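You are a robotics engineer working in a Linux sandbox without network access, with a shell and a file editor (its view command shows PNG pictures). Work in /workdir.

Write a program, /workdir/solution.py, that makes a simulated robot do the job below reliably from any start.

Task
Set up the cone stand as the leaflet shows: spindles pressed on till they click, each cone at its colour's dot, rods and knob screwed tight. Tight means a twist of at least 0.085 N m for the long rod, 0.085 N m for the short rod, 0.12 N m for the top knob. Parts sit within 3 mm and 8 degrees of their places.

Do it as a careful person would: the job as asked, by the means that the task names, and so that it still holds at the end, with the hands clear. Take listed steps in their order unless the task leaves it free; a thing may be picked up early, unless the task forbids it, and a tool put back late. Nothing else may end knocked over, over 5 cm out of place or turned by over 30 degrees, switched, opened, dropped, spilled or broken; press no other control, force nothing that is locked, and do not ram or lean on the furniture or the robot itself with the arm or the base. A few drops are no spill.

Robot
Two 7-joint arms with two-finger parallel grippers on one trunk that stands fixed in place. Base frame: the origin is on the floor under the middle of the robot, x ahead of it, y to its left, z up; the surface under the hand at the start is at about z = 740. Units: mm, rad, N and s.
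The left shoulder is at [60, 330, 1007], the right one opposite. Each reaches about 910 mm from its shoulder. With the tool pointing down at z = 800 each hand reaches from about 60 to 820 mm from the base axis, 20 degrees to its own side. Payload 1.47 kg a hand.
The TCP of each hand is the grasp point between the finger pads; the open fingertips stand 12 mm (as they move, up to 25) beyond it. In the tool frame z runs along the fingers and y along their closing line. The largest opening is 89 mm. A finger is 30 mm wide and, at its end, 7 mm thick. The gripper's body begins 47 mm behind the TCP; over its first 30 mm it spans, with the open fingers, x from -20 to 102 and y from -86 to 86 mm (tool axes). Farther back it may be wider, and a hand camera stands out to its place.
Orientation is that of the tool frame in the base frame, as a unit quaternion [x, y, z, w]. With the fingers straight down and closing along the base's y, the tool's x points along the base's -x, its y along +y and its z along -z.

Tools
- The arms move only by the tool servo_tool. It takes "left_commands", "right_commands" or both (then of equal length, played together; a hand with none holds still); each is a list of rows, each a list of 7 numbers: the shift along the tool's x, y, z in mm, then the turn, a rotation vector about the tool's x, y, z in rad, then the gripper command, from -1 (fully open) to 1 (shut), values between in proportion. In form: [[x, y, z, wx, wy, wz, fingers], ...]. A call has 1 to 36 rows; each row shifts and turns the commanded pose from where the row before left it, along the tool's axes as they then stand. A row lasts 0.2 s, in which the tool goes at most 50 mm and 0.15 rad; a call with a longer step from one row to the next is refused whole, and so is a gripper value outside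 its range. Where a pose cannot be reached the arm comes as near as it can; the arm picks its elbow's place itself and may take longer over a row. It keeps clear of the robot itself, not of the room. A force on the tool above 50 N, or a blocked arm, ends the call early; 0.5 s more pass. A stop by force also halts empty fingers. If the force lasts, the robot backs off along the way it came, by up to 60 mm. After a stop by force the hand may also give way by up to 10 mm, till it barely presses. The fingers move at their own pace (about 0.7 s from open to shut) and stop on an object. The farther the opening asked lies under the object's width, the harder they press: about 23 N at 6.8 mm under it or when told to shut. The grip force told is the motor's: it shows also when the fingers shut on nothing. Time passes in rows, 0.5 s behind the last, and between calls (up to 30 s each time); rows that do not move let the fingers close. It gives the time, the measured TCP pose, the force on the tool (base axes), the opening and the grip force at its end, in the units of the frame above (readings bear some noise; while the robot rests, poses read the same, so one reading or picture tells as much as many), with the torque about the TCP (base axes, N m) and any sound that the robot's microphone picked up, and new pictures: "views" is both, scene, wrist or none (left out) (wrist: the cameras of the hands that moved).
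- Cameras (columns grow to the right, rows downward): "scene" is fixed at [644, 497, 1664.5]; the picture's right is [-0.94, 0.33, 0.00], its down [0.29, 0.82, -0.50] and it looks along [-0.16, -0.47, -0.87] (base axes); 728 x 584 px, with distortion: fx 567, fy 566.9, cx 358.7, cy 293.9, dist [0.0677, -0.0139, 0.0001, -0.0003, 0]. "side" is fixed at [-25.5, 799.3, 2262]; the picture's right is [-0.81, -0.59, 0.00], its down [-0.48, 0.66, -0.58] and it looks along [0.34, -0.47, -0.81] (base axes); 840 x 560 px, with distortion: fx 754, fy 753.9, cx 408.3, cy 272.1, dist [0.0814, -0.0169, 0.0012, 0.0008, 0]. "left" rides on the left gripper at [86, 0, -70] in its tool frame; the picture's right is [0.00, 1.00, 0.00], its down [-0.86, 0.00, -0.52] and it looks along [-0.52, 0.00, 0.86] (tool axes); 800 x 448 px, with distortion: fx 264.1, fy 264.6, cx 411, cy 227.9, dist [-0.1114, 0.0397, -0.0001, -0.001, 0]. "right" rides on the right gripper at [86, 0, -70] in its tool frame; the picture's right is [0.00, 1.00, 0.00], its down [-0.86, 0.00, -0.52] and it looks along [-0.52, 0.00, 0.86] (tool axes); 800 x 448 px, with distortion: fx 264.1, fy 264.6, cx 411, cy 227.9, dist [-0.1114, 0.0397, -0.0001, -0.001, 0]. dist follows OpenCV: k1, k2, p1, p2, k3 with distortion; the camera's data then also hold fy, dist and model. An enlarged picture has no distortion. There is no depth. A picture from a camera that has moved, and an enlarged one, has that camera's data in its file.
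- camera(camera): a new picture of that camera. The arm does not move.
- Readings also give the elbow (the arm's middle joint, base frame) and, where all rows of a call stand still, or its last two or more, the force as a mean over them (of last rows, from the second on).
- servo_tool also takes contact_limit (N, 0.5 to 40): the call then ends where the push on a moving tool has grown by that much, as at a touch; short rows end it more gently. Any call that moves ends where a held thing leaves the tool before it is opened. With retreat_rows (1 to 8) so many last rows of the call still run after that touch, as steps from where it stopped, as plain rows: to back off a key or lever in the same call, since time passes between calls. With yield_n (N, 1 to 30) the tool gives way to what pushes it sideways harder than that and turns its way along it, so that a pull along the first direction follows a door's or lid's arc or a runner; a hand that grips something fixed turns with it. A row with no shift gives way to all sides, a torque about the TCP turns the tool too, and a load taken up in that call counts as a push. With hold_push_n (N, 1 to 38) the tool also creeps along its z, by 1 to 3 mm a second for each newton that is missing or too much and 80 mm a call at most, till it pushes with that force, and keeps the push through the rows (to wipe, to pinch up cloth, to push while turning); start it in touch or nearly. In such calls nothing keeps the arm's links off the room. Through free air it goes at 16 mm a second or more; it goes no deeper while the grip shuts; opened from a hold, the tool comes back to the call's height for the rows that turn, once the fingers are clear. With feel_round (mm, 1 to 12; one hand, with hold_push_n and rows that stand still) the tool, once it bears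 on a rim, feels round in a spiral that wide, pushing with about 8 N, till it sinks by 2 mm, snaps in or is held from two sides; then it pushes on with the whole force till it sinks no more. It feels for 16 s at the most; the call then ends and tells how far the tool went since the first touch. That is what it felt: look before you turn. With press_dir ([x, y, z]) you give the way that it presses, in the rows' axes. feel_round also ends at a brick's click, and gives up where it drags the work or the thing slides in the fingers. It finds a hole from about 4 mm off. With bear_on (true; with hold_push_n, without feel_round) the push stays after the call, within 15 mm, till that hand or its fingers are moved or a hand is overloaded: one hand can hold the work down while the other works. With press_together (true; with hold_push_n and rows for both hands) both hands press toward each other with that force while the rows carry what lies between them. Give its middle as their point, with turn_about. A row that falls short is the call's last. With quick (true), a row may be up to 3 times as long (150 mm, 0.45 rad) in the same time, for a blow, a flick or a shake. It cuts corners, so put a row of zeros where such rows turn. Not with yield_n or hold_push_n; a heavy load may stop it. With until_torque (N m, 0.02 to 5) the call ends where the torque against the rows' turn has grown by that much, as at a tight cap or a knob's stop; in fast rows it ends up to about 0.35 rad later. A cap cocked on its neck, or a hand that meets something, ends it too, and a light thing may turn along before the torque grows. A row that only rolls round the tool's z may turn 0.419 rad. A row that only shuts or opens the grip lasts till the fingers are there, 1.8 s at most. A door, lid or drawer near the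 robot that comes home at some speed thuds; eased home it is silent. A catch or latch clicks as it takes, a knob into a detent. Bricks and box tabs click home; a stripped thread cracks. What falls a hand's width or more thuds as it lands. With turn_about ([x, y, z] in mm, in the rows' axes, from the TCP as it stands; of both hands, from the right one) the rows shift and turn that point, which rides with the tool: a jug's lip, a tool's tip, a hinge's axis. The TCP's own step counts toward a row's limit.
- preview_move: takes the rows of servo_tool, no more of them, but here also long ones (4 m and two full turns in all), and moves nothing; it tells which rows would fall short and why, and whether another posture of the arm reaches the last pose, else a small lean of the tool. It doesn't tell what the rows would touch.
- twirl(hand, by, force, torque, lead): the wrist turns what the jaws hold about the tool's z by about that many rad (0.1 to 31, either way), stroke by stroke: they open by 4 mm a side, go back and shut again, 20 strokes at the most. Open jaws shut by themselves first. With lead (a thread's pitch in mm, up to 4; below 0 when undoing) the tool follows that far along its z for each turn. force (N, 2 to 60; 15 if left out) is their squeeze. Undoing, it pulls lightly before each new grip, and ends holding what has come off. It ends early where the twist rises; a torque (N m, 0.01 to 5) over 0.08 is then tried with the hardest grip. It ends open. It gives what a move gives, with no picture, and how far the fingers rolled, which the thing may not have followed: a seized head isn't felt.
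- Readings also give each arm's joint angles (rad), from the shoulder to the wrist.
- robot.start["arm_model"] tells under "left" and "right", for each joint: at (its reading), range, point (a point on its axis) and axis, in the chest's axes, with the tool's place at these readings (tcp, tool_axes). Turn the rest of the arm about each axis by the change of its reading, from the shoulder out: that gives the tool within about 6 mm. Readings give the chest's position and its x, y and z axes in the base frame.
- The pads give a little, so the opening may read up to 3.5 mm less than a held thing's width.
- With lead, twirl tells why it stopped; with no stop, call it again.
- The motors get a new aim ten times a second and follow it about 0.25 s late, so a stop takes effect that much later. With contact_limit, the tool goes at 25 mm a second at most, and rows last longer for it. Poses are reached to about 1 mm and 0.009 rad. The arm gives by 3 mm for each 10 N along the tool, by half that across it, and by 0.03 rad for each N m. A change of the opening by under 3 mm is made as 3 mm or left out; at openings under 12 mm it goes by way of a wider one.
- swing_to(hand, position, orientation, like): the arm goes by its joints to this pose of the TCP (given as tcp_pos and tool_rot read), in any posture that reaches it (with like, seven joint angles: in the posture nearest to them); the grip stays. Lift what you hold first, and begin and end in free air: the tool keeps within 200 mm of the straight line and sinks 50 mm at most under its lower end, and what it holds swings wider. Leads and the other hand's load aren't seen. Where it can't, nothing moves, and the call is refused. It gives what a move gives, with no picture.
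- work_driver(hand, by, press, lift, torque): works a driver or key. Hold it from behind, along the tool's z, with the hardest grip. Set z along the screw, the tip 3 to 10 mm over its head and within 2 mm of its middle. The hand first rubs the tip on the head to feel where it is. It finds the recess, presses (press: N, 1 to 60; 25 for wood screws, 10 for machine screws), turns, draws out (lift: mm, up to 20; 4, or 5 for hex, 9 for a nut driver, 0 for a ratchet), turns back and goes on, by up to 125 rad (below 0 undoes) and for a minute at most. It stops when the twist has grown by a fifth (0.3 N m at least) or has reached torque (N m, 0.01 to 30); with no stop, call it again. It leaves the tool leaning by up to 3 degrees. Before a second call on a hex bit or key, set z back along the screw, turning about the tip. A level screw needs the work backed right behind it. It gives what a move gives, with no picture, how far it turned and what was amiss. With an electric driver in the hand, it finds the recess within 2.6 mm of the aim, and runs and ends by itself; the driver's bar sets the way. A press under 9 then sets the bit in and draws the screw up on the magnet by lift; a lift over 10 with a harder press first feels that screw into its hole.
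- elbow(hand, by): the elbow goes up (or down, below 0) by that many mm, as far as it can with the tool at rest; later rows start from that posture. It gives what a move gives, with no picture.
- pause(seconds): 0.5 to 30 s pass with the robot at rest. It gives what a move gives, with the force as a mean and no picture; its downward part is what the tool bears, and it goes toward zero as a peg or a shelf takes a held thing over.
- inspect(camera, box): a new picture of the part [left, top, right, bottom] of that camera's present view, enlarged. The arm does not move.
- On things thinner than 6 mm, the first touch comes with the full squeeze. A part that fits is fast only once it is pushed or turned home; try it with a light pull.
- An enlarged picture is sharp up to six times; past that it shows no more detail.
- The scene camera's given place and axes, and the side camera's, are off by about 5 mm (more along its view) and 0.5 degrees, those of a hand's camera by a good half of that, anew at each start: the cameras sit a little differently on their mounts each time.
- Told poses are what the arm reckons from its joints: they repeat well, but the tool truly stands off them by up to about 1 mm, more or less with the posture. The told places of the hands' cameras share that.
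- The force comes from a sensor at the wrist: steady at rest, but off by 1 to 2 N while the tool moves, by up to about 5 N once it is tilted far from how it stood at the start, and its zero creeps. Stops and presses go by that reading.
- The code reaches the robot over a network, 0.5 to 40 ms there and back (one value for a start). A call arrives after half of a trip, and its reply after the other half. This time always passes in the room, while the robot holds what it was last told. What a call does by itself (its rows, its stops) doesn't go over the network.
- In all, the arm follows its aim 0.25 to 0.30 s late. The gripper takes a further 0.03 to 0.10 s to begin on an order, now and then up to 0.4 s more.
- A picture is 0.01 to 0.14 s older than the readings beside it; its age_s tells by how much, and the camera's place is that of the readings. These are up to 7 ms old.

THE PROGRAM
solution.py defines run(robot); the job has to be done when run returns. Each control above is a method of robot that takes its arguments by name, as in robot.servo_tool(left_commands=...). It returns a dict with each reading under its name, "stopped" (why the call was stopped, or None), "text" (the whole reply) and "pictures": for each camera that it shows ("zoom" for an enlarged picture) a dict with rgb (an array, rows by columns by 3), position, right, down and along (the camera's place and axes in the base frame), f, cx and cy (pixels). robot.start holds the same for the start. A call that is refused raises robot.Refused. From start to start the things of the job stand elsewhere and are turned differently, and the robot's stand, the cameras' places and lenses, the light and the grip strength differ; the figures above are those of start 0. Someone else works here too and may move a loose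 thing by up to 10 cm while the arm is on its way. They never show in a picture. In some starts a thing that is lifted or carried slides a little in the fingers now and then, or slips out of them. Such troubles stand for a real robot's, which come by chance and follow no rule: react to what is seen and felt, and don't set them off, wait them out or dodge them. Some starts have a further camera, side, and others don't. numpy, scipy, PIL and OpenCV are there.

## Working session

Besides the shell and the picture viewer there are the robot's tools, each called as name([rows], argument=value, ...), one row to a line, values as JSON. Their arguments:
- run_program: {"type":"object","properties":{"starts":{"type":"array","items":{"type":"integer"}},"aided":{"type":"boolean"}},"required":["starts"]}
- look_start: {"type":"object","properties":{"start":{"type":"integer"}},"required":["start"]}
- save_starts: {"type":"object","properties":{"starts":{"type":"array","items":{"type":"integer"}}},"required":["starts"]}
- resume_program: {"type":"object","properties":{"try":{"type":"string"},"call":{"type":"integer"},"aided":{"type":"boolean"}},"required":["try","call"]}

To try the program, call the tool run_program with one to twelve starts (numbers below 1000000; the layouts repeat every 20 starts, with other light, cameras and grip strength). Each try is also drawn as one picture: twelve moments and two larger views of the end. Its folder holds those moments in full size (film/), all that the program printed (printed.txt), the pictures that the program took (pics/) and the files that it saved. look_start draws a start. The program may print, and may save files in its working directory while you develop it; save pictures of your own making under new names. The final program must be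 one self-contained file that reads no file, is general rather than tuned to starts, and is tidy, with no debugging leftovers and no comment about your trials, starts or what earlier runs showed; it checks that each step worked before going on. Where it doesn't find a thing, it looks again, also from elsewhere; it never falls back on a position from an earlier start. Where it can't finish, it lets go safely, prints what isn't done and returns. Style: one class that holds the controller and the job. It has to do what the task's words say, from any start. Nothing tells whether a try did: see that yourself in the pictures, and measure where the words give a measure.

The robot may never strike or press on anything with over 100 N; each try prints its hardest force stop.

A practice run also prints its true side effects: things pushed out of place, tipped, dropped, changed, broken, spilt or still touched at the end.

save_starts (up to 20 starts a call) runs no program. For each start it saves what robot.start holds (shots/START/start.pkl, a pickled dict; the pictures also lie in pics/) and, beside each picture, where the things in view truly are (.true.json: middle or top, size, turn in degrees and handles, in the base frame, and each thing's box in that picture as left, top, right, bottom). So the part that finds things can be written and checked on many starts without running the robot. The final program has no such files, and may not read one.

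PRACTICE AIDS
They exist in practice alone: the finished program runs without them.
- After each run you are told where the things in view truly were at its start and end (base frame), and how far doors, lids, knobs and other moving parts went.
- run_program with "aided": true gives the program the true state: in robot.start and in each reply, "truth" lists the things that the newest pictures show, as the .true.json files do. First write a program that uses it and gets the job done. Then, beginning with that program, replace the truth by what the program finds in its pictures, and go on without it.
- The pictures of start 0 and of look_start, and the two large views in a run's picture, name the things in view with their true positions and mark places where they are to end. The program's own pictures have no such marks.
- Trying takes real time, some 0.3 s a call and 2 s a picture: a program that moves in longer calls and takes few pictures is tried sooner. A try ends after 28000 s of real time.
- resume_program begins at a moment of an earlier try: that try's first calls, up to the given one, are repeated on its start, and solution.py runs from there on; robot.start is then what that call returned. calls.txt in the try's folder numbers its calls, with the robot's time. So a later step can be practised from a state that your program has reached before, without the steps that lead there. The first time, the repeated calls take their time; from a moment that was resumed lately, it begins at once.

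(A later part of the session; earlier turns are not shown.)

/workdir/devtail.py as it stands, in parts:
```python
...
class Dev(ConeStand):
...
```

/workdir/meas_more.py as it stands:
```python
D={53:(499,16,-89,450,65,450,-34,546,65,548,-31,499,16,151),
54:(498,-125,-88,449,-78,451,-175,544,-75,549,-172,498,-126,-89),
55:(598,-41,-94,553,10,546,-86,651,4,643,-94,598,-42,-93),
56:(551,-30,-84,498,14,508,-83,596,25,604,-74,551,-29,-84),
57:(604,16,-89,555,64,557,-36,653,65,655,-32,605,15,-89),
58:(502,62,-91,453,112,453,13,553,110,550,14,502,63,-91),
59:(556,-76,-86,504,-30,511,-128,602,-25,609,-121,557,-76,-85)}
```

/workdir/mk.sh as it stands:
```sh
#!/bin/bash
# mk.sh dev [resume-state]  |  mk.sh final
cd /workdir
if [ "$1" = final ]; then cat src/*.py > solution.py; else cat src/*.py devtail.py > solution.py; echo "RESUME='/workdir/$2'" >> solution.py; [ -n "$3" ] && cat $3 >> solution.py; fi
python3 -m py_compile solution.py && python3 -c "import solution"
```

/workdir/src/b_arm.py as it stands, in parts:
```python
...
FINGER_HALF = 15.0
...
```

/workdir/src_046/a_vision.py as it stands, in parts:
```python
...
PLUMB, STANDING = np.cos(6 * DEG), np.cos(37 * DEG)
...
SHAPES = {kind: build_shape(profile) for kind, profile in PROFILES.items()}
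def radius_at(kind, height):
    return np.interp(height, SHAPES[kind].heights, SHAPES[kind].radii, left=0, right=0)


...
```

```bash
cd /workdir && diff -r src src_046; grep -n "def side_grasp" -A75 src/b_arm.py
```

```text
diff -r src/b_arm.py src_046/b_arm.py
234,237c234
<     """Across a lying part, hiding it up to `cover` from its foot; None where the fingers can't get below its axis.
< 
<     Steeply pitched fingers take a thin part at its thickest, by the lower corners of their tips.
<     """
---
>     """Across a lying part, hiding it up to `cover` from its foot; None where the fingers can't get below its axis."""
244,246c241
<     by_corner = abs(pitch) > 0.3 and 10 > radius_at(thing.kind, cover - FINGER_HALF) > SHAPES[thing.kind].radius - 0.5
<     aside = 10.0 if by_corner else 0.0
<     slant = (FINGER_HALF - aside) * abs(np.sin(pitch)) + (width / 2 + 10) * abs(np.sin(rock))
---
>     slant = FINGER_HALF * abs(np.sin(pitch)) + (width / 2 + 10) * abs(np.sin(rock))
250,251c245,246
<     tip = centre + axes[:, 2] * depth / -axes[2, 2] + axes[:, 0] * aside * np.sign(axes[2, 0])
<     return grasp(tip, axes, width, width + 14 - narrow, cover if leaves_top_free(thing.kind, cover, pitch) else np.inf)
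---
>     covered = cover if leaves_top_free(thing.kind, cover, pitch) else np.inf
>     return grasp(centre + axes[:, 2] * depth / -axes[2, 2], axes, width, width + 14 - narrow, covered)
233:def side_grasp(thing, floor, way, pitch, rock, cover, lift, narrow=0):
234-    """Across a lying part, hiding it up to `cover` from its foot; None where the fingers can't get below its axis.
235-
236-    Steeply pitched fingers take a thin part at its thickest, by the lower corners of their tips.
237-    """
238-    along = way * unit(thing.axis * [1, 1, 0])
239-    axes = np.c_[along, np.cross(along, UP), -UP] @ turn([rock, 0, 0]) @ turn([0, pitch, 0])
240-    width = 2 * radius_at(thing.kind, np.linspace(max(cover - 2 * FINGER_HALF, 1), cover, 30)).max()
241-    centre = point_on(thing, cover - FINGER_HALF)
242-    nearest = point_on(thing, np.clip(cover - FINGER_HALF, 0, SHAPES[thing.kind].length))
243-    centre[2] = max(min(centre[2], nearest[2]), floor + width / 2)
244-    by_corner = abs(pitch) > 0.3 and 10 > radius_at(thing.kind, cover - FINGER_HALF) > SHAPES[thing.kind].radius - 0.5
245-    aside = 10.0 if by_corner else 0.0
246-    slant = (FINGER_HALF - aside) * abs(np.sin(pitch)) + (width / 2 + 10) * abs(np.sin(rock))
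247-    depth = min(centre[2] - floor - 1.5 - slant, 12) - lift
248-    if depth <= 2:
249-        return None
250-    tip = centre + axes[:, 2] * depth / -axes[2, 2] + axes[:, 0] * aside * np.sign(axes[2, 0])
251-    return grasp(tip, axes, width, width + 14 - narrow, cover if leaves_top_free(thing.kind, cover, pitch) else np.inf)
252-
253-
254-def grasp_styles(thing, floor, lean):
255-    """The ways to take a loose part, each as a cost and a function that gives the grasp from the part's pose."""
256-    if thing.axis[2] > STANDING:
257-        tilts = [(0, lean)] + [(10 + 6 * abs(tilt), tilt) for tilt in np.array([-30, -15, 15, 30]) * DEG]
258-        return [(cost, partial(top_grasp, spin=spin, lean=tilt)) for (cost, tilt), spin in product(tilts, SPINS)]
259-    if thing.axis[2] < -STANDING:
260-        return [(6 * abs(tilt), partial(foot_grasp, spin=spin, lean=tilt))
261-                for spin, tilt in product(SPINS, (0, -0.26, 0.26))]
262-    usual, tips, length = GRIPS[thing.kind].cover, GRIPS[thing.kind].tips, SHAPES[thing.kind].length
263-    covers = {usual - 10, usual - 6, usual, max(usual, tips - 4), length / 2 + FINGER_HALF, length + 10}
264-    pitches, rocks = (0, -0.25, 0.25, -0.5, 0.5, -0.75, 0.75), (0, -0.14, 0.14, -0.3, 0.3, -0.5, 0.5)
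265-
266-    def cost_of(pitch, rock, cover, lift):
267-        detour = abs(cover - usual) / 6 if leaves_top_free(thing.kind, cover, pitch) else 10 + (cover < length / 2)
268-        return 6 * abs(pitch) + 10 * abs(rock) + lift / 2 + detour
269-
270-    return [(cost_of(pitch, rock, cover, lift),
271-             partial(side_grasp, floor=floor, way=way, pitch=pitch, rock=rock, cover=cover, lift=lift))
272-            for way, pitch, rock, cover, lift in product((1, -1), pitches, rocks, covers, (0, 2.5, 4.5, 8))
273-            if cover > 4]
274-
275-
276-def approach(thing, grip):
277-    """The direction from which the fingers come to a part."""
278-    return thing.axis if thing.axis[2] > STANDING else -grip.axes[:, 2]
279-
280-
281-def hover_over(thing, grip):
282-    """The place above a grasp from which the fingertips clear the part and the camera sees it well."""
283-    way = approach(thing, grip)
284-    return grip.position + way / way[2] * (surface(thing)[:, 2].max() + 62 - grip.position[2])
285-
286-
287-def hold_of(thing, position, axes):
288-    """A part as the fingers hold it: in the tool's frame, and centred between them.
289-
290-    `up` is its upright when put down; a squat part that lay is tilted then, so that it tips onto its foot.
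291-    """
292-    hold = carried(thing, -axes.T @ position, axes.T)
293-    axis = unit(hold.axis * [1, 0, 1])
294-    up = axis if axis[2] < -STANDING else axes[2]
295-    if thing.kind in SQUAT and axis[2] >= -STANDING:
296-        up = unit(np.array([np.copysign(0.85, axis[0]), 0, -1]))
297-    return moved(hold, foot=hold.foot * [1, 0, 1], axis=axis, up=up, cover=(), shown=WHOLE)
298-
299-
300-def upright_pose(hold, foot, spin):
301-    """The tool's pose that stands a held part with its foot at some place."""
302-    axes = turn(UP * spin) @ swing(tool_down(0) @ hold.axis, UP) @ tool_down(0)
303-    return foot - axes @ hold.foot, axes
304-
305-
306-def sighting_pose(position, axes, height):
307-    """Above a pose and a little behind it, so that the camera sees past a held part."""
308-    return position + UP * (height + 22) - 28 * unit(axes[:, 0] * [1, 1, 0]), axes
```

```bash
cd /workdir && cat > x5.py <<'EOF'

_styles=grasp_styles
_n={'k':0}
def grasp_styles(thing,floor,lean):
    st=_styles(thing,floor,lean)
    if thing.kind=='spindle' and abs(thing.axis[2])<STANDING and _n['force']:
        def corner(f):
            k=f.keywords
            return abs(k['pitch'])>0.3 and 10>radius_at(thing.kind,k['cover']-FINGER_HALF)>SHAPES[thing.kind].radius-0.5
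        st=[(c+(0 if corner(f) else 25)+(0 if abs(f.keywords['pitch'])==_n['pitch'] else 4)+(0 if f.keywords['lift']==_n['lift'] else 3),f) for c,f in st]
    return st
_fit=Dev.fit
def fit(s,step,resting):
    _n.update(force=True,pitch=[0.5,0.75][s.count%2],lift=[2.5,0,0,2.5][s.count%4])
    _fit(s,step,resting)
Dev.fit=fit
_pd=Dev.put_down
def pd(s,h):
    _n['force']=False; _pd(s,h)
Dev.put_down=pd
LIMIT=4
EOF
./mk.sh dev "" x5.py && sed -n 1,60p src/a_vision.py | grep -n "spindle"; grep -n "spindle" src/b_arm.py src/a_vision.py | head
```

```text
1:"""Sets up the thread cone stand: spindles, pads, holders, rods, cones, guide ring and knob.
38:    "spindle": [(3.1, 8, 0), (3.1, 0.8, 1), (3.9, 0, 0), (7.3, 0, 0), (8, 0.7, 1), (8, 11.3, 1), (7.3, 12, 0),
53:LYING_SLOPES = {"spindle": (-4,), "pad": (0,), "holder": (-7,), "long rod": (0,), "short rod": (0,), "cone": (-5,),
56:LIGHTNESS = {"spindle": (0.15, 1.5), "pad": (0, 0.45), "holder": (0.4, 2), "long rod": (0.15, 1.5),
60:        "spindle": 0.55}
src/b_arm.py:190:    "spindle": Record(tips=32, width=8, room=24, cover=19),
src/b_arm.py:316:    "spindle": Record(seat=0, mate="stud", mate_seat=0, twist=None),
src/b_arm.py:317:    "pad": Record(seat=0, mate="spindle", mate_seat=0, twist=None),
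src/b_arm.py:318:    "holder": Record(seat=12, mate="spindle", mate_seat=0, twist=None),
src/b_arm.py:325:AT_CORNERS = ("spindle", "pad", "holder", "cone")
src/b_arm.py:327:ON_RIM = 4.5  # a spindle that stays higher than this over its seat hasn't taken its stud in
src/b_arm.py:333:    return (SHAPES["spindle"].length if kind == "cone" else fit.mate_seat + SHAPES[fit.mate].length) - fit.seat
src/a_vision.py:1:"""Sets up the thread cone stand: spindles, pads, holders, rods, cones, guide ring and knob.
src/a_vision.py:38:    "spindle": [(3.1, 8, 0), (3.1, 0.8, 1), (3.9, 0, 0), (7.3, 0, 0), (8, 0.7, 1), (8, 11.3, 1), (7.3, 12, 0),
src/a_vision.py:53:LYING_SLOPES = {"spindle": (-4,), "pad": (0,), "holder": (-7,), "long rod": (0,), "short rod": (0,), "cone": (-5,),
```

run_program(starts=[17,3,8])

```text
start 17: the program ran to its end; ended at 863 s after 687 calls; force stops 0; side effects: none; picture: runs/047_start17/film.png
truly, at the start (base frame, mm): cone stand base middle [607.0, 15.0, 752.0], turned -90.0 degrees; cone pad middle [484.0, 421.0, 750.0], turned -86.0 degrees; cone holder middle [554.0, 420.0, 763.0], turned -19.0 degrees; yellow thread cone middle [704.0, -298.0, 787.0], turned 157.0 degrees; cone pad middle [455.0, 334.0, 750.0], turned -90.0 degrees; cone holder middle [710.0, 257.0, 757.0], turned 53.0 degrees; red thread cone middle [585.0, -177.0, 793.0], turned -84.0 degrees; cone pad middle [455.0, 256.0, 750.0], turned -90.0 degrees; cone holder middle [565.0, 366.0, 763.0], turned -85.0 degrees; green thread cone middle [578.0, -356.0, 793.0], turned -138.0 degrees; cone pad middle [455.0, 178.0, 750.0], turned -90.0 degrees; cone holder middle [529.0, 192.0, 763.0], turned 72.0 degrees; blue thread cone middle [704.0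, -212.0, 787.0], turned -37.0 degrees; thread guide ring middle [454.0, -373.0, 755.0], turned -79.0 degrees; cone spindle middle [663.0, 407.0, 746.0], turned -33.0 degrees; cone spindle middle [709.0, 360.0, 746.0], turned 67.0 degrees
truly, at the end (base frame, mm): cone stand base middle [607.0, 15.0, 752.0], turned -90.0 degrees; cone pad middle [484.0, 421.0, 750.0], turned -86.0 degrees; cone holder middle [554.0, 420.0, 763.0], turned -19.0 degrees; yellow thread cone middle [704.0, -298.0, 787.0], turned 157.0 degrees; cone pad middle [455.0, 334.0, 750.0], turned -90.0 degrees; cone holder middle [710.0, 257.0, 757.0], turned 53.0 degrees; red thread cone middle [585.0, -177.0, 793.0], turned -84.0 degrees; cone pad middle [455.0, 256.0, 750.0], turned -90.0 degrees; cone holder middle [565.0, 366.0, 763.0], turned -85.0 degrees; green thread cone middle [578.0, -356.0, 793.0], turned -138.0 degrees; cone pad middle [455.0, 178.0, 750.0], turned -90.0 degrees; cone holder middle [529.0, 192.0, 763.0], turned 72.0 degrees; blue thread cone middle [704.0, -212.0, 787.0], turned -37.0 degrees; thread guide ring middle [454.0, -373.0, 755.0], turned -79.0 degrees; cone spindle middle [558.0, 64.0, 783.0], turned -139.0 degrees; cone spindle middle [656.0, -34.0, 783.0], turned 131.0 degrees
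Trouble: the spindle slipped out of the fingers.
calls 687 views 106 real 523

start 3: the program ran to its end; ended at 632 s after 536 calls; force stops 0; side effects: none; picture: runs/047_start3/film.png
truly, at the start (base frame, mm): cone stand base middle [603.0, 76.0, 752.0], turned -89.0 degrees; cone pad middle [445.0, 471.0, 750.0], turned -90.0 degrees; cone holder middle [508.0, 456.0, 763.0], turned 23.0 degrees; yellow thread cone middle [576.0, -260.0, 793.0], turned -98.0 degrees; cone pad middle [445.0, 393.0, 750.0], turned -90.0 degrees; cone holder middle [519.0, 290.0, 763.0], turned 165.0 degrees; red thread cone middle [694.0, -83.0, 787.0], turned 32.0 degrees; cone pad middle [445.0, 315.0, 750.0], turned -90.0 degrees; cone holder middle [608.0, 356.0, 763.0], turned -17.0 degrees; green thread cone middle [566.0, -338.0, 793.0], turned -98.0 degrees; cone pad middle [444.0, 237.0, 750.0], turned -90.0 degrees; cone holder middle [509.0, 216.0, 763.0], turned 157.0 degrees; blue thread cone middle [758.0, -251.0, 787.0], turned -78.0 degrees; thread guide ring middle [428.0, -272.0, 755.0], turned -98.0 degrees; cone spindle middle [555.0, 477.0, 752.0], turned -49.0 degrees; cone spindle middle [614.0, 427.0, 752.0], turned -40.0 degrees
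truly, at the end (base frame, mm): cone stand base middle [603.0, 76.0, 752.0], turned -88.0 degrees; cone pad middle [445.0, 471.0, 750.0], turned -90.0 degrees; cone holder middle [508.0, 456.0, 763.0], turned 23.0 degrees; yellow thread cone middle [576.0, -260.0, 793.0], turned -98.0 degrees; cone pad middle [445.0, 393.0, 750.0], turned -90.0 degrees; cone holder middle [520.0, 290.0, 763.0], turned 165.0 degrees; red thread cone middle [694.0, -83.0, 787.0], turned 32.0 degrees; cone pad middle [445.0, 315.0, 750.0], turned -90.0 degrees; cone holder middle [442.0, 16.0, 757.0], turned -36.0 degrees; green thread cone middle [566.0, -338.0, 793.0], turned -98.0 degrees; cone pad middle [444.0, 237.0, 750.0], turned -90.0 degrees; cone holder middle [509.0, 216.0, 763.0], turned 157.0 degrees; blue thread cone middle [758.0, -251.0, 787.0], turned -78.0 degrees; thread guide ring middle [428.0, -272.0, 755.0], turned -98.0 degrees; cone spindle middle [555.0, 25.0, 783.0], turned -134.0 degrees; cone spindle middle [552.0, 123.0, 783.0], turned 118.0 degrees
calls 532 views 72 real 379

start 8: the program ran to its end; ended at 588 s after 477 calls; force stops 0; side effects: none; picture: runs/047_start8/film.png
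truly, at the start (base frame, mm): cone stand base middle [596.0, -135.0, 752.0], turned -89.0 degrees; cone pad middle [444.0, 278.0, 750.0], turned -96.0 degrees; cone holder middle [551.0, 259.0, 763.0], turned 102.0 degrees; yellow thread cone middle [618.0, -463.0, 793.0], turned -83.0 degrees; cone pad middle [436.0, 200.0, 750.0], turned -96.0 degrees; cone holder middle [694.0, 240.0, 757.0], turned -78.0 degrees; red thread cone middle [600.0, -308.0, 793.0], turned -83.0 degrees; cone pad middle [427.0, 123.0, 750.0], turned -96.0 degrees; cone holder middle [587.0, 180.0, 763.0], turned -171.0 degrees; green thread cone middle [627.0, -541.0, 793.0], turned -83.0 degrees; cone pad middle [419.0, 45.0, 750.0], turned -96.0 degrees; cone holder middle [516.0, 19.0, 763.0], turned 45.0 degrees; blue thread cone middle [609.0, -386.0, 793.0], turned -83.0 degrees; thread guide ring middle [478.0, -511.0, 755.0], turned -83.0 degrees; cone spindle middle [613.0, 260.0, 752.0], turned -161.0 degrees; cone spindle middle [514.0, 189.0, 752.0], turned 165.0 degrees
truly, at the end (base frame, mm): cone stand base middle [596.0, -135.0, 752.0], turned -89.0 degrees; cone pad middle [444.0, 278.0, 750.0], turned -96.0 degrees; cone holder middle [516.0, 105.0, 763.0], turned 92.0 degrees; yellow thread cone middle [618.0, -463.0, 793.0], turned -83.0 degrees; cone pad middle [436.0, 200.0, 750.0], turned -96.0 degrees; cone holder middle [694.0, 240.0, 757.0], turned -78.0 degrees; red thread cone middle [600.0, -308.0, 793.0], turned -83.0 degrees; cone pad middle [427.0, 123.0, 750.0], turned -96.0 degrees; cone holder middle [587.0, 180.0, 763.0], turned -171.0 degrees; green thread cone middle [627.0, -541.0, 793.0], turned -83.0 degrees; cone pad middle [419.0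, 45.0, 750.0], turned -96.0 degrees; cone holder middle [516.0, 19.0, 763.0], turned 45.0 degrees; blue thread cone middle [609.0, -386.0, 793.0], turned -83.0 degrees; thread guide ring middle [478.0, -511.0, 755.0], turned -83.0 degrees; cone spindle middle [546.0, -87.0, 783.0], turned 177.0 degrees; cone spindle middle [645.0, -183.0, 783.0], turned 86.0 degrees
calls 474 views 72 real 360
```

```bash
cd /workdir && for r in 17 3 8; do echo "== $r"; grep -E "plan |MISHAP|=====|put_down|set_aside" runs/047_start$r/log.txt | cut -c1-200; done
```

```text
== 17
===== survey 57
===== 124 spindle for the blue corner real 115 
  plan left right [726.1 338.6 749.5] [-0.67, 0.73, -0.11] cost 16.4 {'floor': 739.1, 'way': -1.0, 'pitch': 0.5, 'rock': 0.0, 'cover': 19.0, 'lift': 2.5, 'narrow': 0.0} lean 0 
  put_down
  plan left right [452.4   5.3 747.4] [-0.94, -0.34, -0.06] cost 1.2 {'floor': 739.1, 'way': -1.0, 'pitch': 0.0, 'rock': 0.0, 'cover': 19.0, 'lift': 0.0, 'narrow': 0.0} lean 0 
===== 215 spindle for the green corner real 190 
  plan right left [685.1 184.6 746.1] [-0.99, 0.16, 0.06] cost 20.0 {'floor': 739.1, 'way': -1.0, 'pitch': 0.75, 'rock': 0.0, 'cover': 19.0, 'lift': 0.0, 'narrow': 0.0} lean 0 
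  put_down
  plan right left [421.   23.7 746.3] [0.17, -0.97, 0.15] cost 1.1 {'floor': 739.1, 'way': -1.0, 'pitch': 0.0, 'rock': 0.0, 'cover': 19.0, 'lift': 0.0, 'narrow': 0.0} lean 0 
===== 312 spindle for the red corner real 259 
  plan left right [616.6 328.8 755.5] [0.3, -0.95, -0.1] cost 19.2 {'floor': 745.1, 'way': 1.0, 'pitch': 0.5, 'rock': 0.14, 'cover': 19.0, 'lift': 0.0, 'narrow': 0.0} lean 0 
  put_down
  plan right left [398.5 -15.  747.7] [0.92, 0.38, -0.08] cost 1.1 {'floor': 739.1, 'way': 1.0, 'pitch': 0.0, 'rock': 0.0, 'cover': 19.0, 'lift': 0.0, 'narrow': 0.0} lean 0 
!!!!! MISHAP 366 the spindle slipped out of the fingers
===== recover 366
===== survey 378
===== 485 spindle for the red corner real 397 
  plan right left [367.6 -39.8 749.1] [0.35, -0.93, -0.09] cost 18.2 {'floor': 739.1, 'way': 1.0, 'pitch': 0.75, 'rock': 0.0, 'cover': 19.0, 'lift': 2.5, 'narrow': 0.0} lean 0 
  put_down
  plan left right [430.5 -33.5 747.7] [-0.17, 0.98, -0.09] cost 1.1 {'floor': 739.1, 'way': -1.0, 'pitch': 0.0, 'rock': 0.0, 'cover': 19.0, 'lift': 0.0, 'narrow': 0.0} lean 0 
===== 582 spindle for the yellow corner real 463 
  plan left right [664.9 435.6 749.4] [-0.17, -0.98, -0.1] cost 42.0 {'floor': 739.1, 'way': -1.0, 'pitch': -0.25, 'rock': 0.14, 'cover': 13.0, 'lift': 0.0, 'narrow': 8.0} lean 0 CRAMPED
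  put_down
  plan right left [420.4 -32.9 747.7] [0.17, 0.98, -0.09] cost 1.1 {'floor': 739.1, 'way': 1.0, 'pitch': 0.0, 'rock': 0.0, 'cover': 19.0, 'lift': 0.0, 'narrow': 0.0} lean 0 
== 3
===== survey 57
===== 125 spindle for the blue corner real 116 
  plan left right [576.  218.1 754.8] [-0.35, 0.93, -0.09] cost 17.9 {'floor': 745.28, 'way': -1.0, 'pitch': -0.5, 'rock': 0.0, 'cover': 19.0, 'lift': 2.5, 'narrow': 0.0} lean 0 
  put_down
  plan right left [450.4  26.6 747.9] [-0.93, 0.35, -0.09] cost 1.2 {'floor': 739.28, 'way': -1.0, 'pitch': 0.0, 'rock': 0.0, 'cover': 19.0, 'lift': 0.0, 'narrow': 0.0} lean 0 
===== 234 spindle for the green corner real 194 
  plan left right [587.  290.7 753.5] [-0.82, 0.57, -0.02] cost 20.8 {'floor': 745.28, 'way': -1.0, 'pitch': 0.75, 'rock': 0.0, 'cover': 19.0, 'lift': 0.0, 'narrow': 0.0} lean -10 
  put_down
  plan right left [450.3  46.5 747.8] [-0.94, -0.34, -0.08] cost 1.0 {'floor': 739.28, 'way': -1.0, 'pitch': 0.0, 'rock': 0.0, 'cover': 19.0, 'lift': 0.0, 'narrow': 0.0} lean 0 
===== 327 spindle for the red corner real 257 
  plan left right [567.  504.7 755. ] [-0.43, -0.9, -0.1] cost 19.3 {'floor': 745.28, 'way': -1.0, 'pitch': 0.5, 'rock': 0.14, 'cover': 19.0, 'lift': 0.0, 'narrow': 0.0} lean 0 
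  put_down
  plan right left [450.2  46.9 747.9] [-0.93, -0.36, -0.08] cost 1.0 {'floor': 739.28, 'way': -1.0, 'pitch': 0.0, 'rock': 0.0, 'cover': 19.0, 'lift': 0.0, 'narrow': 0.0} lean 0 
===== 434 spindle for the yellow corner real 321 
  plan left right [622.  455.5 755.2] [-0.28, -0.95, -0.1] cost 35.4 {'floor': 745.28, 'way': -1.0, 'pitch': 0.0, 'rock': 0.0, 'cover': 19.0, 'lift': 4.5, 'narrow': 0.0} lean 0 CRAMPED
  set_aside holder  [607.5 357.6 745.5]
  put_down
  plan left right [622.  455.5 755.2] [-0.28, -0.95, -0.1] cost 3.4 {'floor': 745.28, 'way': -1.0, 'pitch': 0.0, 'rock': 0.0, 'cover': 19.0, 'lift': 4.5, 'narrow': 0.0} lean 0 
== 8
===== survey 58
===== 124 spindle for the blue corner real 115 
  plan left right [518.9 159.8 755.3] [-0.15, 0.98, -0.11] cost 16.4 {'floor': 745.58, 'way': -1.0, 'pitch': 0.5, 'rock': 0.0, 'cover': 19.0, 'lift': 2.5, 'narrow': 0.0} lean 0 
  put_down
  plan left right [530.3  77.6 754. ] [0.17, 0.98, -0.08] cost 1.2 {'floor': 745.58, 'way': -1.0, 'pitch': 0.0, 'rock': 0.0, 'cover': 19.0, 'lift': 0.0, 'narrow': 0.0} lean 0 
===== 209 spindle for the green corner real 181 
  plan left right [695.8 135.8 748.9] [-0.69, 0.72, -0.07] cost 18.2 {'floor': 739.58, 'way': -1.0, 'pitch': 0.75, 'rock': 0.0, 'cover': 19.0, 'lift': 0.0, 'narrow': 0.0} lean 0 
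  put_down
  plan left right [562.8 115.3 754. ] [-0.94, -0.34, -0.07] cost 1.1 {'floor': 745.58, 'way': -1.0, 'pitch': 0.0, 'rock': 0.0, 'cover': 19.0, 'lift': 0.0, 'narrow': 0.0} lean 0 
===== 298 spindle for the red corner real 243 
  plan left right [580.3  37.3 754.3] [-0.43, -0.9, 0.01] cost 17.2 {'floor': 745.58, 'way': 1.0, 'pitch': 0.5, 'rock': 0.0, 'cover': 19.0, 'lift': 0.0, 'narrow': 0.0} lean 0 
  put_down
  plan left right [541.1 134.4 753.5] [-0.17, -0.98, -0.01] cost 1.3 {'floor': 745.58, 'way': 1.0, 'pitch': 0.0, 'rock': 0.0, 'cover': 19.0, 'lift': 0.0, 'narrow': 0.0} lean 0 
===== 386 spindle for the yellow corner real 301 
  plan left right [606.5 288.  754.9] [0.28, -0.96, -0.1] cost 23.3 {'floor': 745.58, 'way': 1.0, 'pitch': -0.5, 'rock': 0.0, 'cover': 19.0, 'lift': 2.5, 'narrow': 0.0} lean 0 CRAMPED
  set_aside holder  [551.8 259.6 745.7]
  put_down
  plan left right [606.5 288.  754.9] [0.28, -0.96, -0.1] cost 3.5 {'floor': 745.58, 'way': 1.0, 'pitch': 0.0, 'rock': 0.0, 'cover': 19.0, 'lift': 4.5, 'narrow': 0.0} lean 0 
```

```bash
cd /workdir && W=170 ./lg 047_start17 345 367 | tail -32; ./mk.sh final && python3 chk.py 2>&1 | grep -v "unused local" | head; awk 'length>120' solution.py | wc -l; cp solution.py sol_048.py; cp -r src src_048; md5sum solution.py
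```

```text
346 servo r [400.2,-369.0,1059.7] F [0.5,0.3,0.2] Tz 0.0 o 31.5 j -0.113 t 446
347 swing r [401.3,-251.1,1006.5] F [1.0,0.5,0.3] Tz -0.01 o 31.5 j [0.2,-0.4,0.0,2.3,0.0,1.2,0.0] t 448
348 swing r [401.5,-132.5,951.7] F [0.6,0.5,0.2] Tz 0.0 o 31.5 j [0.5,-0.2,0.0,2.3,-0.0,1.1,0.2] t 449
349 swing r [402.4,-13.3,897.2] F [0.6,0.7,0.2] Tz -0.01 o 31.5 j [0.6,0.1,0.1,2.2,-0.0,0.9,0.4] t 450
350 swing r [402.8,-12.9,818.5] F [0.9,0.4,0.3] Tz -0.01 o 31.5 j [0.8,0.2,-0.0,2.2,0.0,0.7,0.3] t 451
353 servo r [425.2,-68.7,841.8] F [0.6,0.4,0.1] Tz -0.01 o 31.5 j 0.216 t 454
355 servo r [403.2,-13.9,817.2] F [0.5,0.3,0.1] Tz -0.01 o 31.5 j 0.347 t 456
  settle spindle [60,61] play 0.7 d [0.3 0.7 1.6] axis [0.91,0.39,-0.15] score 0.69 
356 servo r [403.2,-13.7,817.3] F [0.5,0.4,0.2] Tz -0.01 o 31.5 j 0.347 t 457
357 swing r [403.4,-12.8,818.3] F [0.6,0.4,0.6] Tz -0.01 o 31.5 j [0.7,0.2,0.0,2.2,0.0,0.7,0.3] t 458
359 servo r [402.3,-12.1,818.7] F [0.4,0.3,0.7] Tz -0.01 o 31.5 j 0.351 t 460
360 servo r [403.4,-12.7,818.6] F [0.8,0.1,0.1] Tz -0.01 o 31.5 j 0.335 t 461
361 servo r [402.0,-13.0,818.4] F [1.0,0.1,0.0] Tz -0.01 o 31.5 j 0.337 t 462
362 servo r [402.3,-13.3,765.4] F [0.6,0.3,0.2] Tz -0.01 o 31.5 j 0.339 t 465 cont=5
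363 servo r [402.3,-13.3,765.5] F [0.5,0.2,0.7] Tz -0.01 o 16.0 j 0.339 t 466
364 servo r [402.1,-13.3,795.5] F [0.6,0.0,0.5] Tz -0.01 o 16.0 j 0.339 t 468 cont=6
365 swing r [416.4,-16.1,865.5] F [0.9,0.0,1.5] Tz 0.06 o 16.0 j [0.6,0.0,0.1,2.4,0.8,0.6,-1.0] t 470
366 swing r [415.1,-19.7,873.2] F [1.5,-0.8,2.2] Tz 0.11 o 0.0 j [0.5,0.0,0.1,2.4,0.9,0.5,-1.3] t 472 heard: thud stopped (right hand): the held thing left the to
!!!!! MISHAP 366 the spindle slipped out of the fingers
===== recover 366
367 swing r [414.9,-19.6,896.5] F [0.8,-0.4,1.3] Tz 0.06 o 0.0 j [0.5,-0.0,0.1,2.4,0.8,0.6,-1.2] t 473
unused __init__
undefined  kind
undefined  profile
0
46842008e1db1abda0569b8f6ed61984  solution.py
```

```bash
cd /workdir && grep -n "profile" solution.py | head -5; python3 -m pyflakes solution.py 2>&1 | head -3; grep -n -i -E "start [0-9]|trial|debug|TODO|earlier run|pickle|open\(" solution.py | head
```

```text
110:def build_shape(profile):
111:    """Samples a profile's circles and flanks once, so that contours are quick to draw."""
112:    points = np.array(profile, float)
133:SHAPES = {kind: build_shape(profile) for kind, profile in PROFILES.items()}
387:    profile = sum(evened(sample(view.rgb, line + k * normals[:, None, ::-1] * [1, -1])) for k in (-1.5, 0, 1.5)) / 3
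python3.13: No module named pyflakes
```

run_program(starts=[77,60,61,62,63,64,65])

```text
start 77: the program ran to its end; ended at 1612 s after 1153 calls; force stops 0; side effects: none; picture: runs/048_start77/film.png
truly, at the start (base frame, mm): cone stand base middle [607.0, 15.0, 752.0], turned -90.0 degrees; cone pad middle [484.0, 421.0, 750.0], turned -86.0 degrees; cone holder middle [554.0, 420.0, 763.0], turned -19.0 degrees; yellow thread cone middle [704.0, -298.0, 787.0], turned 157.0 degrees; cone pad middle [455.0, 334.0, 750.0], turned -90.0 degrees; cone holder middle [710.0, 257.0, 757.0], turned 53.0 degrees; red thread cone middle [585.0, -177.0, 793.0], turned -84.0 degrees; cone pad middle [455.0, 256.0, 750.0], turned -90.0 degrees; cone holder middle [565.0, 366.0, 763.0], turned -85.0 degrees; green thread cone middle [578.0, -356.0, 793.0], turned -138.0 degrees; cone pad middle [455.0, 178.0, 750.0], turned -90.0 degrees; cone holder middle [529.0, 192.0, 763.0], turned 72.0 degrees; blue thread cone middle [704.0, -212.0, 787.0], turned -37.0 degrees; thread guide ring middle [454.0, -373.0, 755.0], turned -79.0 degrees; cone spindle middle [663.0, 407.0, 746.0], turned -33.0 degrees; cone spindle middle [709.0, 360.0, 746.0], turned 67.0 degrees
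truly, at the end (base frame, mm): cone stand base middle [605.0, 15.0, 752.0], turned -90.0 degrees; cone pad middle [556.0, -34.0, 758.0], turned 145.0 degrees; cone holder middle [556.0, 63.0, 783.0], turned -62.0 degrees; yellow thread cone middle [557.0, 63.0, 810.0], turned 148.0 degrees; cone pad middle [653.0, 65.0, 758.0], turned -110.0 degrees; cone holder middle [654.0, -34.0, 783.0], turned 33.0 degrees; red thread cone middle [557.0, -33.0, 810.0], turned -94.0 degrees; cone pad middle [653.0, -34.0, 758.0], turned -119.0 degrees; cone holder middle [556.0, -34.0, 783.0], turned -87.0 degrees; green thread cone middle [654.0, 64.0, 810.0], turned 138.0 degrees; cone pad middle [556.0, 64.0, 758.0], turned -140.0 degrees; cone holder middle [654.0, 64.0, 783.0], turned 79.0 degrees; blue thread cone middle [654.0, -33.0, 810.0], turned 53.0 degrees; thread guide ring middle [605.0, 15.0, 920.0], turned -91.0 degrees; cone spindle middle [555.0, 64.0, 783.0], turned 118.0 degrees; cone spindle middle [653.0, 64.0, 783.0], turned 131.0 degrees
The cone stand is set up.

start 60: the program ran to its end; ended at 1507 s after 1050 calls; force stops 0; side effects: none; picture: runs/048_start60/film.png
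truly, at the start (base frame, mm): cone stand base middle [599.0, -34.0, 752.0], turned -95.0 degrees; cone pad middle [455.0, 362.0, 750.0], turned -90.0 degrees; cone holder middle [546.0, 343.0, 763.0], turned -60.0 degrees; yellow thread cone middle [594.0, -368.0, 793.0], turned -83.0 degrees; cone pad middle [455.0, 284.0, 750.0], turned -90.0 degrees; cone holder middle [527.0, 237.0, 763.0], turned 81.0 degrees; red thread cone middle [702.0, -190.0, 787.0], turned 34.0 degrees; cone pad middle [455.0, 206.0, 750.0], turned -90.0 degrees; cone holder middle [716.0, 301.0, 757.0], turned -12.0 degrees; green thread cone middle [614.0, -452.0, 793.0], turned 95.0 degrees; cone pad middle [455.0, 128.0, 750.0], turned -90.0 degrees; cone holder middle [562.0, 114.0, 763.0], turned 15.0 degrees; blue thread cone middle [819.0, -307.0, 787.0], turned 77.0 degrees; thread guide ring middle [454.0, -416.0, 755.0], turned -83.0 degrees; cone spindle middle [605.0, 362.0, 775.0], turned -90.0 degrees; cone spindle middle [635.0, 233.0, 753.0], turned -164.0 degrees
truly, at the end (base frame, mm): cone stand base middle [599.0, -34.0, 752.0], turned -95.0 degrees; cone pad middle [554.0, 19.0, 758.0], turned 148.0 degrees; cone holder middle [546.0, -79.0, 783.0], turned -100.0 degrees; yellow thread cone middle [555.0, 18.0, 810.0], turned -65.0 degrees; cone pad middle [651.0, 11.0, 758.0], turned -120.0 degrees; cone holder middle [652.0, 10.0, 783.0], turned 61.0 degrees; red thread cone middle [545.0, -79.0, 810.0], turned 104.0 degrees; cone pad middle [644.0, -87.0, 758.0], turned -69.0 degrees; cone holder middle [554.0, 18.0, 783.0], turned -72.0 degrees; green thread cone middle [652.0, 10.0, 810.0], turned 25.0 degrees; cone pad middle [546.0, -79.0, 758.0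], turned -149.0 degrees; cone holder middle [644.0, -88.0, 783.0], turned -5.0 degrees; blue thread cone middle [643.0, -88.0, 810.0], turned 137.0 degrees; thread guide ring middle [600.0, -34.0, 920.0], turned -95.0 degrees; cone spindle middle [652.0, 10.0, 783.0], turned -135.0 degrees; cone spindle middle [554.0, 18.0, 783.0], turned 116.0 degrees
The cone stand is set up.

start 61: the program ran to its end; ended at 1663 s after 1207 calls; force stops 0; side effects: none; picture: runs/048_start61/film.png
truly, at the start (base frame, mm): cone stand base middle [504.0, -31.0, 752.0], turned -93.0 degrees; cone pad middle [354.0, 370.0, 750.0], turned -90.0 degrees; cone holder middle [446.0, 389.0, 763.0], turned -126.0 degrees; yellow thread cone middle [534.0, -364.0, 793.0], turned -82.0 degrees; cone pad middle [354.0, 292.0, 750.0], turned -90.0 degrees; cone holder middle [598.0, 275.0, 757.0], turned -140.0 degrees; red thread cone middle [514.0, -209.0, 793.0], turned -82.0 degrees; cone pad middle [336.0, 207.0, 750.0], turned 85.0 degrees; cone holder middle [611.0, 187.0, 757.0], turned 45.0 degrees; green thread cone middle [545.0, -441.0, 793.0], turned -82.0 degrees; cone pad middle [354.0, 136.0, 750.0], turned -90.0 degrees; cone holder middle [445.0, 153.0, 763.0], turned 100.0 degrees; blue thread cone middle [524.0, -286.0, 793.0], turned -82.0 degrees; thread guide ring middle [395.0, -413.0, 755.0], turned -82.0 degrees; cone spindle middle [521.0, 375.0, 752.0], turned 0.0 degrees; cone spindle middle [492.0, 322.0, 752.0], turned 109.0 degrees
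truly, at the end (base frame, mm): cone stand base middle [504.0, -31.0, 752.0], turned -93.0 degrees; cone pad middle [457.0, 20.0, 758.0], turned 140.0 degrees; cone holder middle [452.0, -78.0, 783.0], turned 174.0 degrees; yellow thread cone middle [457.0, 19.0, 810.0], turned -72.0 degrees; cone pad middle [550.0, -82.0, 758.0], turned -131.0 degrees; cone holder middle [555.0, 15.0, 783.0], turned -160.0 degrees; red thread cone middle [453.0, -78.0, 810.0], turned -83.0 degrees; cone pad middle [554.0, 16.0, 758.0], turned 112.0 degrees; cone holder middle [457.0, 20.0, 783.0], turned -16.0 degrees; green thread cone middle [555.0, 14.0, 810.0], turned -153.0 degrees; cone pad middle [452.0, -78.0, 758.0], turned -150.0 degrees; cone holder middle [550.0, -83.0, 783.0], turned 79.0 degrees; blue thread cone middle [551.0, -83.0, 810.0], turned 8.0 degrees; thread guide ring middle [504.0, -31.0, 920.0], turned -93.0 degrees; cone spindle middle [452.0, -78.0, 783.0], turned 107.0 degrees; cone spindle middle [555.0, 15.0, 783.0], turned 109.0 degrees
Trouble: the holder isn't where it was.
The cone stand is set up.

start 62: the program ran to its end; ended at 1496 s after 1067 calls; force stops 0; side effects: none; picture: runs/048_start62/film.png
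truly, at the start (base frame, mm): cone stand base middle [597.0, -41.0, 752.0], turned -95.0 degrees; cone pad middle [455.0, 362.0, 750.0], turned -90.0 degrees; cone holder middle [535.0, 362.0, 763.0], turned -90.0 degrees; yellow thread cone middle [605.0, -338.0, 793.0], turned -18.0 degrees; cone pad middle [455.0, 284.0, 750.0], turned -90.0 degrees; cone holder middle [564.0, 307.0, 763.0], turned -171.0 degrees; red thread cone middle [571.0, -211.0, 793.0], turned 40.0 degrees; cone pad middle [455.0, 206.0, 750.0], turned -90.0 degrees; cone holder middle [701.0, 209.0, 757.0], turned 9.0 degrees; green thread cone middle [617.0, -432.0, 793.0], turned -90.0 degrees; cone pad middle [455.0, 128.0, 750.0], turned -90.0 degrees; cone holder middle [521.0, 151.0, 763.0], turned -35.0 degrees; blue thread cone middle [706.0, -220.0, 787.0], turned -30.0 degrees; thread guide ring middle [472.0, -385.0, 755.0], turned -90.0 degrees; cone spindle middle [605.0, 362.0, 775.0], turned -90.0 degrees; cone spindle middle [637.0, 254.0, 754.0], turned 12.0 degrees
truly, at the end (base frame, mm): cone stand base middle [595.0, -42.0, 752.0], turned -96.0 degrees; cone pad middle [551.0, 12.0, 758.0], turned 149.0 degrees; cone holder middle [551.0, 12.0, 783.0], turned -120.0 degrees; yellow thread cone middle [551.0, 11.0, 810.0], turned -7.0 degrees; cone pad middle [648.0, 2.0, 758.0], turned -121.0 degrees; cone holder middle [542.0, -86.0, 783.0], turned 158.0 degrees; red thread cone middle [543.0, -86.0, 810.0], turned 10.0 degrees; cone pad middle [639.0, -95.0, 758.0], turned -71.0 degrees; cone holder middle [649.0, 2.0, 783.0], turned -13.0 degrees; green thread cone middle [649.0, 2.0, 810.0], turned -159.0 degrees; cone pad middle [542.0, -86.0, 758.0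], turned -151.0 degrees; cone holder middle [640.0, -95.0, 783.0], turned -60.0 degrees; blue thread cone middle [639.0, -95.0, 810.0], turned 30.0 degrees; thread guide ring middle [596.0, -42.0, 920.0], turned -95.0 degrees; cone spindle middle [649.0, 2.0, 783.0], turned -121.0 degrees; cone spindle middle [542.0, -86.0, 783.0], turned 114.0 degrees
The cone stand is set up.

start 63: the program ran to its end; ended at 1741 s after 1282 calls; force stops 0; side effects: none; picture: runs/048_start63/film.png
truly, at the start (base frame, mm): cone stand base middle [603.0, 75.0, 752.0], turned -89.0 degrees; cone pad middle [445.0, 470.0, 750.0], turned -90.0 degrees; cone holder middle [508.0, 456.0, 763.0], turned 23.0 degrees; yellow thread cone middle [576.0, -261.0, 793.0], turned -98.0 degrees; cone pad middle [445.0, 392.0, 750.0], turned -90.0 degrees; cone holder middle [520.0, 290.0, 763.0], turned 165.0 degrees; red thread cone middle [694.0, -84.0, 787.0], turned 32.0 degrees; cone pad middle [445.0, 314.0, 750.0], turned -90.0 degrees; cone holder middle [608.0, 356.0, 763.0], turned -17.0 degrees; green thread cone middle [566.0, -338.0, 793.0], turned -98.0 degrees; cone pad middle [444.0, 236.0, 750.0], turned -90.0 degrees; cone holder middle [509.0, 216.0, 763.0], turned 157.0 degrees; blue thread cone middle [758.0, -251.0, 787.0], turned -78.0 degrees; thread guide ring middle [428.0, -272.0, 755.0], turned -98.0 degrees; cone spindle middle [555.0, 477.0, 752.0], turned -49.0 degrees; cone spindle middle [614.0, 426.0, 752.0], turned -40.0 degrees
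truly, at the end (base frame, mm): cone stand base middle [603.0, 75.0, 752.0], turned -88.0 degrees; cone pad middle [552.0, 123.0, 758.0], turned 160.0 degrees; cone holder middle [555.0, 26.0, 783.0], turned -28.0 degrees; yellow thread cone middle [554.0, 124.0, 810.0], turned -117.0 degrees; cone pad middle [654.0, 28.0, 758.0], turned -90.0 degrees; cone holder middle [553.0, 124.0, 783.0], turned 146.0 degrees; red thread cone middle [556.0, 25.0, 810.0], turned 22.0 degrees; cone pad middle [650.0, 126.0, 758.0], turned -110.0 degrees; cone holder middle [653.0, 27.0, 783.0], turned -47.0 degrees; green thread cone middle [651.0, 126.0, 810.0], turned 178.0 degrees; cone pad middle [555.0, 25.0, 758.0], turned -140.0 degrees; cone holder middle [651.0, 126.0, 783.0], turned 148.0 degrees; blue thread cone middle [652.0, 27.0, 810.0], turned -19.0 degrees; thread guide ring middle [602.0, 75.0, 920.0], turned -89.0 degrees; cone spindle middle [555.0, 25.0, 783.0], turned 119.0 degrees; cone spindle middle [552.0, 123.0, 783.0], turned 117.0 degrees
Trouble: the fingers missed the pad.
The cone stand is set up.

start 64: the program ran to its end; ended at 1495 s after 1052 calls; force stops 0; side effects: none; picture: runs/048_start64/film.png
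truly, at the start (base frame, mm): cone stand base middle [507.0, 65.0, 752.0], turned -90.0 degrees; cone pad middle [355.0, 462.0, 750.0], turned -90.0 degrees; cone holder middle [435.0, 462.0, 763.0], turned -90.0 degrees; yellow thread cone middle [502.0, -267.0, 793.0], turned -91.0 degrees; cone pad middle [355.0, 384.0, 750.0], turned -90.0 degrees; cone holder middle [590.0, 378.0, 757.0], turned 30.0 degrees; red thread cone middle [504.0, -111.0, 793.0], turned -91.0 degrees; cone pad middle [355.0, 306.0, 750.0], turned -90.0 degrees; cone holder middle [456.0, 310.0, 763.0], turned 83.0 degrees; green thread cone middle [501.0, -345.0, 793.0], turned -91.0 degrees; cone pad middle [355.0, 228.0, 750.0], turned -90.0 degrees; cone holder middle [423.0, 209.0, 763.0], turned 162.0 degrees; blue thread cone middle [643.0, -160.0, 787.0], turned 129.0 degrees; thread guide ring middle [356.0, -309.0, 755.0], turned -116.0 degrees; cone spindle middle [505.0, 462.0, 775.0], turned -90.0 degrees; cone spindle middle [435.0, 372.0, 752.0], turned 85.0 degrees
truly, at the end (base frame, mm): cone stand base middle [506.0, 65.0, 752.0], turned -90.0 degrees; cone pad middle [457.0, 115.0, 758.0], turned 150.0 degrees; cone holder middle [458.0, 16.0, 783.0], turned -148.0 degrees; yellow thread cone middle [458.0, 114.0, 810.0], turned -112.0 degrees; cone pad middle [555.0, 16.0, 758.0], turned -120.0 degrees; cone holder middle [555.0, 16.0, 783.0], turned -10.0 degrees; red thread cone middle [459.0, 16.0, 810.0], turned -111.0 degrees; cone pad middle [556.0, 114.0, 758.0], turned -110.0 degrees; cone holder middle [457.0, 114.0, 783.0], turned 53.0 degrees; green thread cone middle [556.0, 114.0, 810.0], turned -170.0 degrees; cone pad middle [457.0, 16.0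, 758.0], turned -140.0 degrees; cone holder middle [555.0, 114.0, 783.0], turned 143.0 degrees; blue thread cone middle [554.0, 17.0, 810.0], turned -152.0 degrees; thread guide ring middle [507.0, 65.0, 920.0], turned -89.0 degrees; cone spindle middle [555.0, 16.0, 783.0], turned -140.0 degrees; cone spindle middle [457.0, 114.0, 783.0], turned 152.0 degrees
The cone stand is set up.

start 65: the program ran to its end; ended at 1606 s after 1168 calls; force stops 0; side effects: none; picture: runs/048_start65/film.png
truly, at the start (base frame, mm): cone stand base middle [508.0, 6.0, 752.0], turned -90.0 degrees; cone pad middle [332.0, 421.0, 750.0], turned -94.0 degrees; cone holder middle [412.0, 416.0, 763.0], turned -94.0 degrees; yellow thread cone middle [517.0, -304.0, 793.0], turned -90.0 degrees; cone pad middle [327.0, 344.0, 750.0], turned -94.0 degrees; cone holder middle [581.0, 377.0, 757.0], turned -138.0 degrees; red thread cone middle [622.0, -175.0, 787.0], turned -23.0 degrees; cone pad middle [321.0, 266.0, 750.0], turned -94.0 degrees; cone holder middle [398.0, 334.0, 763.0], turned -8.0 degrees; green thread cone middle [517.0, -382.0, 793.0], turned -90.0 degrees; cone pad middle [305.0, 186.0, 750.0], turned 54.0 degrees; cone holder middle [382.0, 199.0, 763.0], turned -53.0 degrees; blue thread cone middle [495.0, -231.0, 793.0], turned 5.0 degrees; thread guide ring middle [393.0, -348.0, 755.0], turned 80.0 degrees; cone spindle middle [482.0, 411.0, 775.0], turned -94.0 degrees; cone spindle middle [621.0, 298.0, 746.0], turned 91.0 degrees
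truly, at the end (base frame, mm): cone stand base middle [508.0, 5.0, 752.0], turned -90.0 degrees; cone pad middle [460.0, -44.0, 758.0], turned 26.0 degrees; cone holder middle [460.0, -44.0, 783.0], turned -144.0 degrees; yellow thread cone middle [460.0, 53.0, 810.0], turned -100.0 degrees; cone pad middle [556.0, 55.0, 758.0], turned -125.0 degrees; cone holder middle [557.0, 55.0, 783.0], turned -178.0 degrees; red thread cone middle [460.0, -44.0, 810.0], turned -33.0 degrees; cone pad middle [558.0, -42.0, 758.0], turned -136.0 degrees; cone holder middle [459.0, 54.0, 783.0], turned -39.0 degrees; green thread cone middle [556.0, 54.0, 810.0], turned -180.0 degrees; cone pad middle [459.0, 54.0, 758.0], turned 94.0 degrees; cone holder middle [558.0, -43.0, 783.0], turned -73.0 degrees; blue thread cone middle [558.0, -43.0, 810.0], turned 94.0 degrees; thread guide ring middle [508.0, 5.0, 920.0], turned 150.0 degrees; cone spindle middle [557.0, 55.0, 783.0], turned -134.0 degrees; cone spindle middle [460.0, -44.0, 783.0], turned 117.0 degrees
Trouble: the holder isn't where it was.
The cone stand is set up.
```

```bash
cd /workdir && cat meas.py | head -40; tail -5 meas_more.py | cut -c1-250; cat last.py; cat fine.py
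```

```text
import numpy as np,sys
# base x,y,yaw ; yellow, red, green, blue ; ring x,y,yaw
D={40:(599,-34,-95,555,19,548,-79,653,10,643,-86,599,-33,-95),
41:(502,-31,-92,455,20,452,-79,553,15,550,-81,502,-31,-93),
42:(596,-42,-95,552,12,543,-86,650,4,640,-94,597,-41,-94),
43:(603,75,-89,554,123,555,25,650,126,653,27,603,75,-89),
44:(507,65,-90,458,116,457,18,556,115,556,16,507,65,-90),
45:(508,5,-90,460,55,460,-44,556,55,557,-43,508,6,150)}
exec(open('meas_more.py').read())
for k,d in D.items():
    a=np.radians(d[2]+90); R=np.array([[np.cos(a),-np.sin(a)],[np.sin(a),np.cos(a)]])
    e=[np.linalg.norm(np.array(d[3+2*i:5+2*i])-d[:2]-R@np.array(c)*49.2) for i,c in enumerate([(-1,1),(-1,-1),(1,1),(1,-1)])]
    print(k,np.round(e,1),'ring',round(np.hypot(d[11]-d[0],d[12]-d[1]),1),(d[13]-d[2]+60)%120-60)
55:(598,-41,-94,553,10,546,-86,651,4,643,-94,598,-42,-93),
56:(551,-30,-84,498,14,508,-83,596,25,604,-74,551,-29,-84),
57:(604,16,-89,555,64,557,-36,653,65,655,-32,605,15,-89),
58:(502,62,-91,453,112,453,13,553,110,550,14,502,63,-91),
59:(556,-76,-86,504,-30,511,-128,602,-25,609,-121,557,-76,-85)}
import sys,glob,re
from PIL import Image
runs=sys.argv[1:]; W,H=400,224; im=Image.new('RGB',(W*4,H*((len(runs)+1)//2)))
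for i,r in enumerate(runs):
    f=sorted(glob.glob(f'runs/{r}/pics/*_zoom.png'),key=lambda f:int(re.findall(r'(\d+)_zoom',f)[0]))[-2:]
    for j,g in enumerate(f): im.paste(Image.open(g).resize((W,H)),((i%2*2+j)*W,i//2*H))
im.save('pics/a.png')
"""fine.py runs...: cone offsets from the plate's dots, in the closing pictures"""
import sys,glob,re,json,numpy as np
from PIL import Image
import sol_036 as S
def load(f):
    d=json.load(open(f[:-3]+'json')); d['rgb']=np.array(Image.open(f).convert('RGB')); return d
def view(p,fix):
    v=S.make_view(p,fix); v.white=np.full(3,220.); return v
for run in sys.argv[1:]:
    F=sorted(glob.glob(f'runs/{run}/pics/*_zoom.png'),key=lambda f:int(re.findall(r'(\d+)_zoom',f)[0]))
    v=view(load(F[0]),np.zeros(6)); p0=S.part('plate',[560,0,754],yaw=0.)
    p=S.search_plate(v,p0,260,np.arange(-45,45,5)*S.DEG); ray=p.foot-v.eye; p=S.moved(p,foot=p.foot+ray/ray[2]*(754-p.foot[2]))
    fl,p,e1=S.mounting_error([view(load(f),np.zeros(6)) for f in F[1:7]],p)
    fr,p,e2=S.mounting_error([view(load(f),np.zeros(6)) for f in F[7:13]],p)
    res=[]
    for f,fix in zip(F[-3:],(fr,fl,fr)):
        v=view(load(f),fix); q=S.search_plate(v,p,8,np.array([-2,0,2])*S.DEG); q=S.moved(q,foot=np.r_[(q.foot+(q.foot-v.eye)/(q.foot-v.eye)[2]*(p.foot[2]-q.foot[2]))[:2],p.foot[2]])
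        dots=S.seen_dots(v,q)
        if len(dots)<2: res.append(np.full((4,2),np.nan)); continue
        A=S.CORNERS[list(dots),:2]*S.DOT_OFFSET; B=np.array([d.foot[:2] for d in dots.values()])
        a=(A-A.mean(0))@[1,1j]; b=(B-B.mean(0))@[1,1j]; yaw=np.angle((b*a.conj()).sum()); c=B.mean(0)@[1,1j]-np.exp(1j*yaw)*(A.mean(0)@[1,1j])
        q=S.moved(q,foot=np.array([c.real,c.imag,p.foot[2]]),yaw=yaw); r=[]
        for k in S.CORNERS:
            t=S.part('cone',S.on_plate(q,k*S.STUD_OFFSET+9*S.UP),cover=[S.part('knob',q.foot+175.8*S.UP),S.part('short rod',q.foot+95*S.UP),S.part('long rod',q.foot)]); s=S.settle([v],t,0)
            r.append((s.foot-t.foot)[:2] if s.score>0.6 else [np.nan]*2)
        res.append(r)
    res=np.array(res); m=np.nanmean(res,0)
    print(run,'G Y R B',np.linalg.norm(m,axis=1).round(1),m.round(1).tolist(),'spread',np.nanmax(abs(res-m)).round(1),'n',np.isfinite(res[...,0]).sum(0),flush=True)
```

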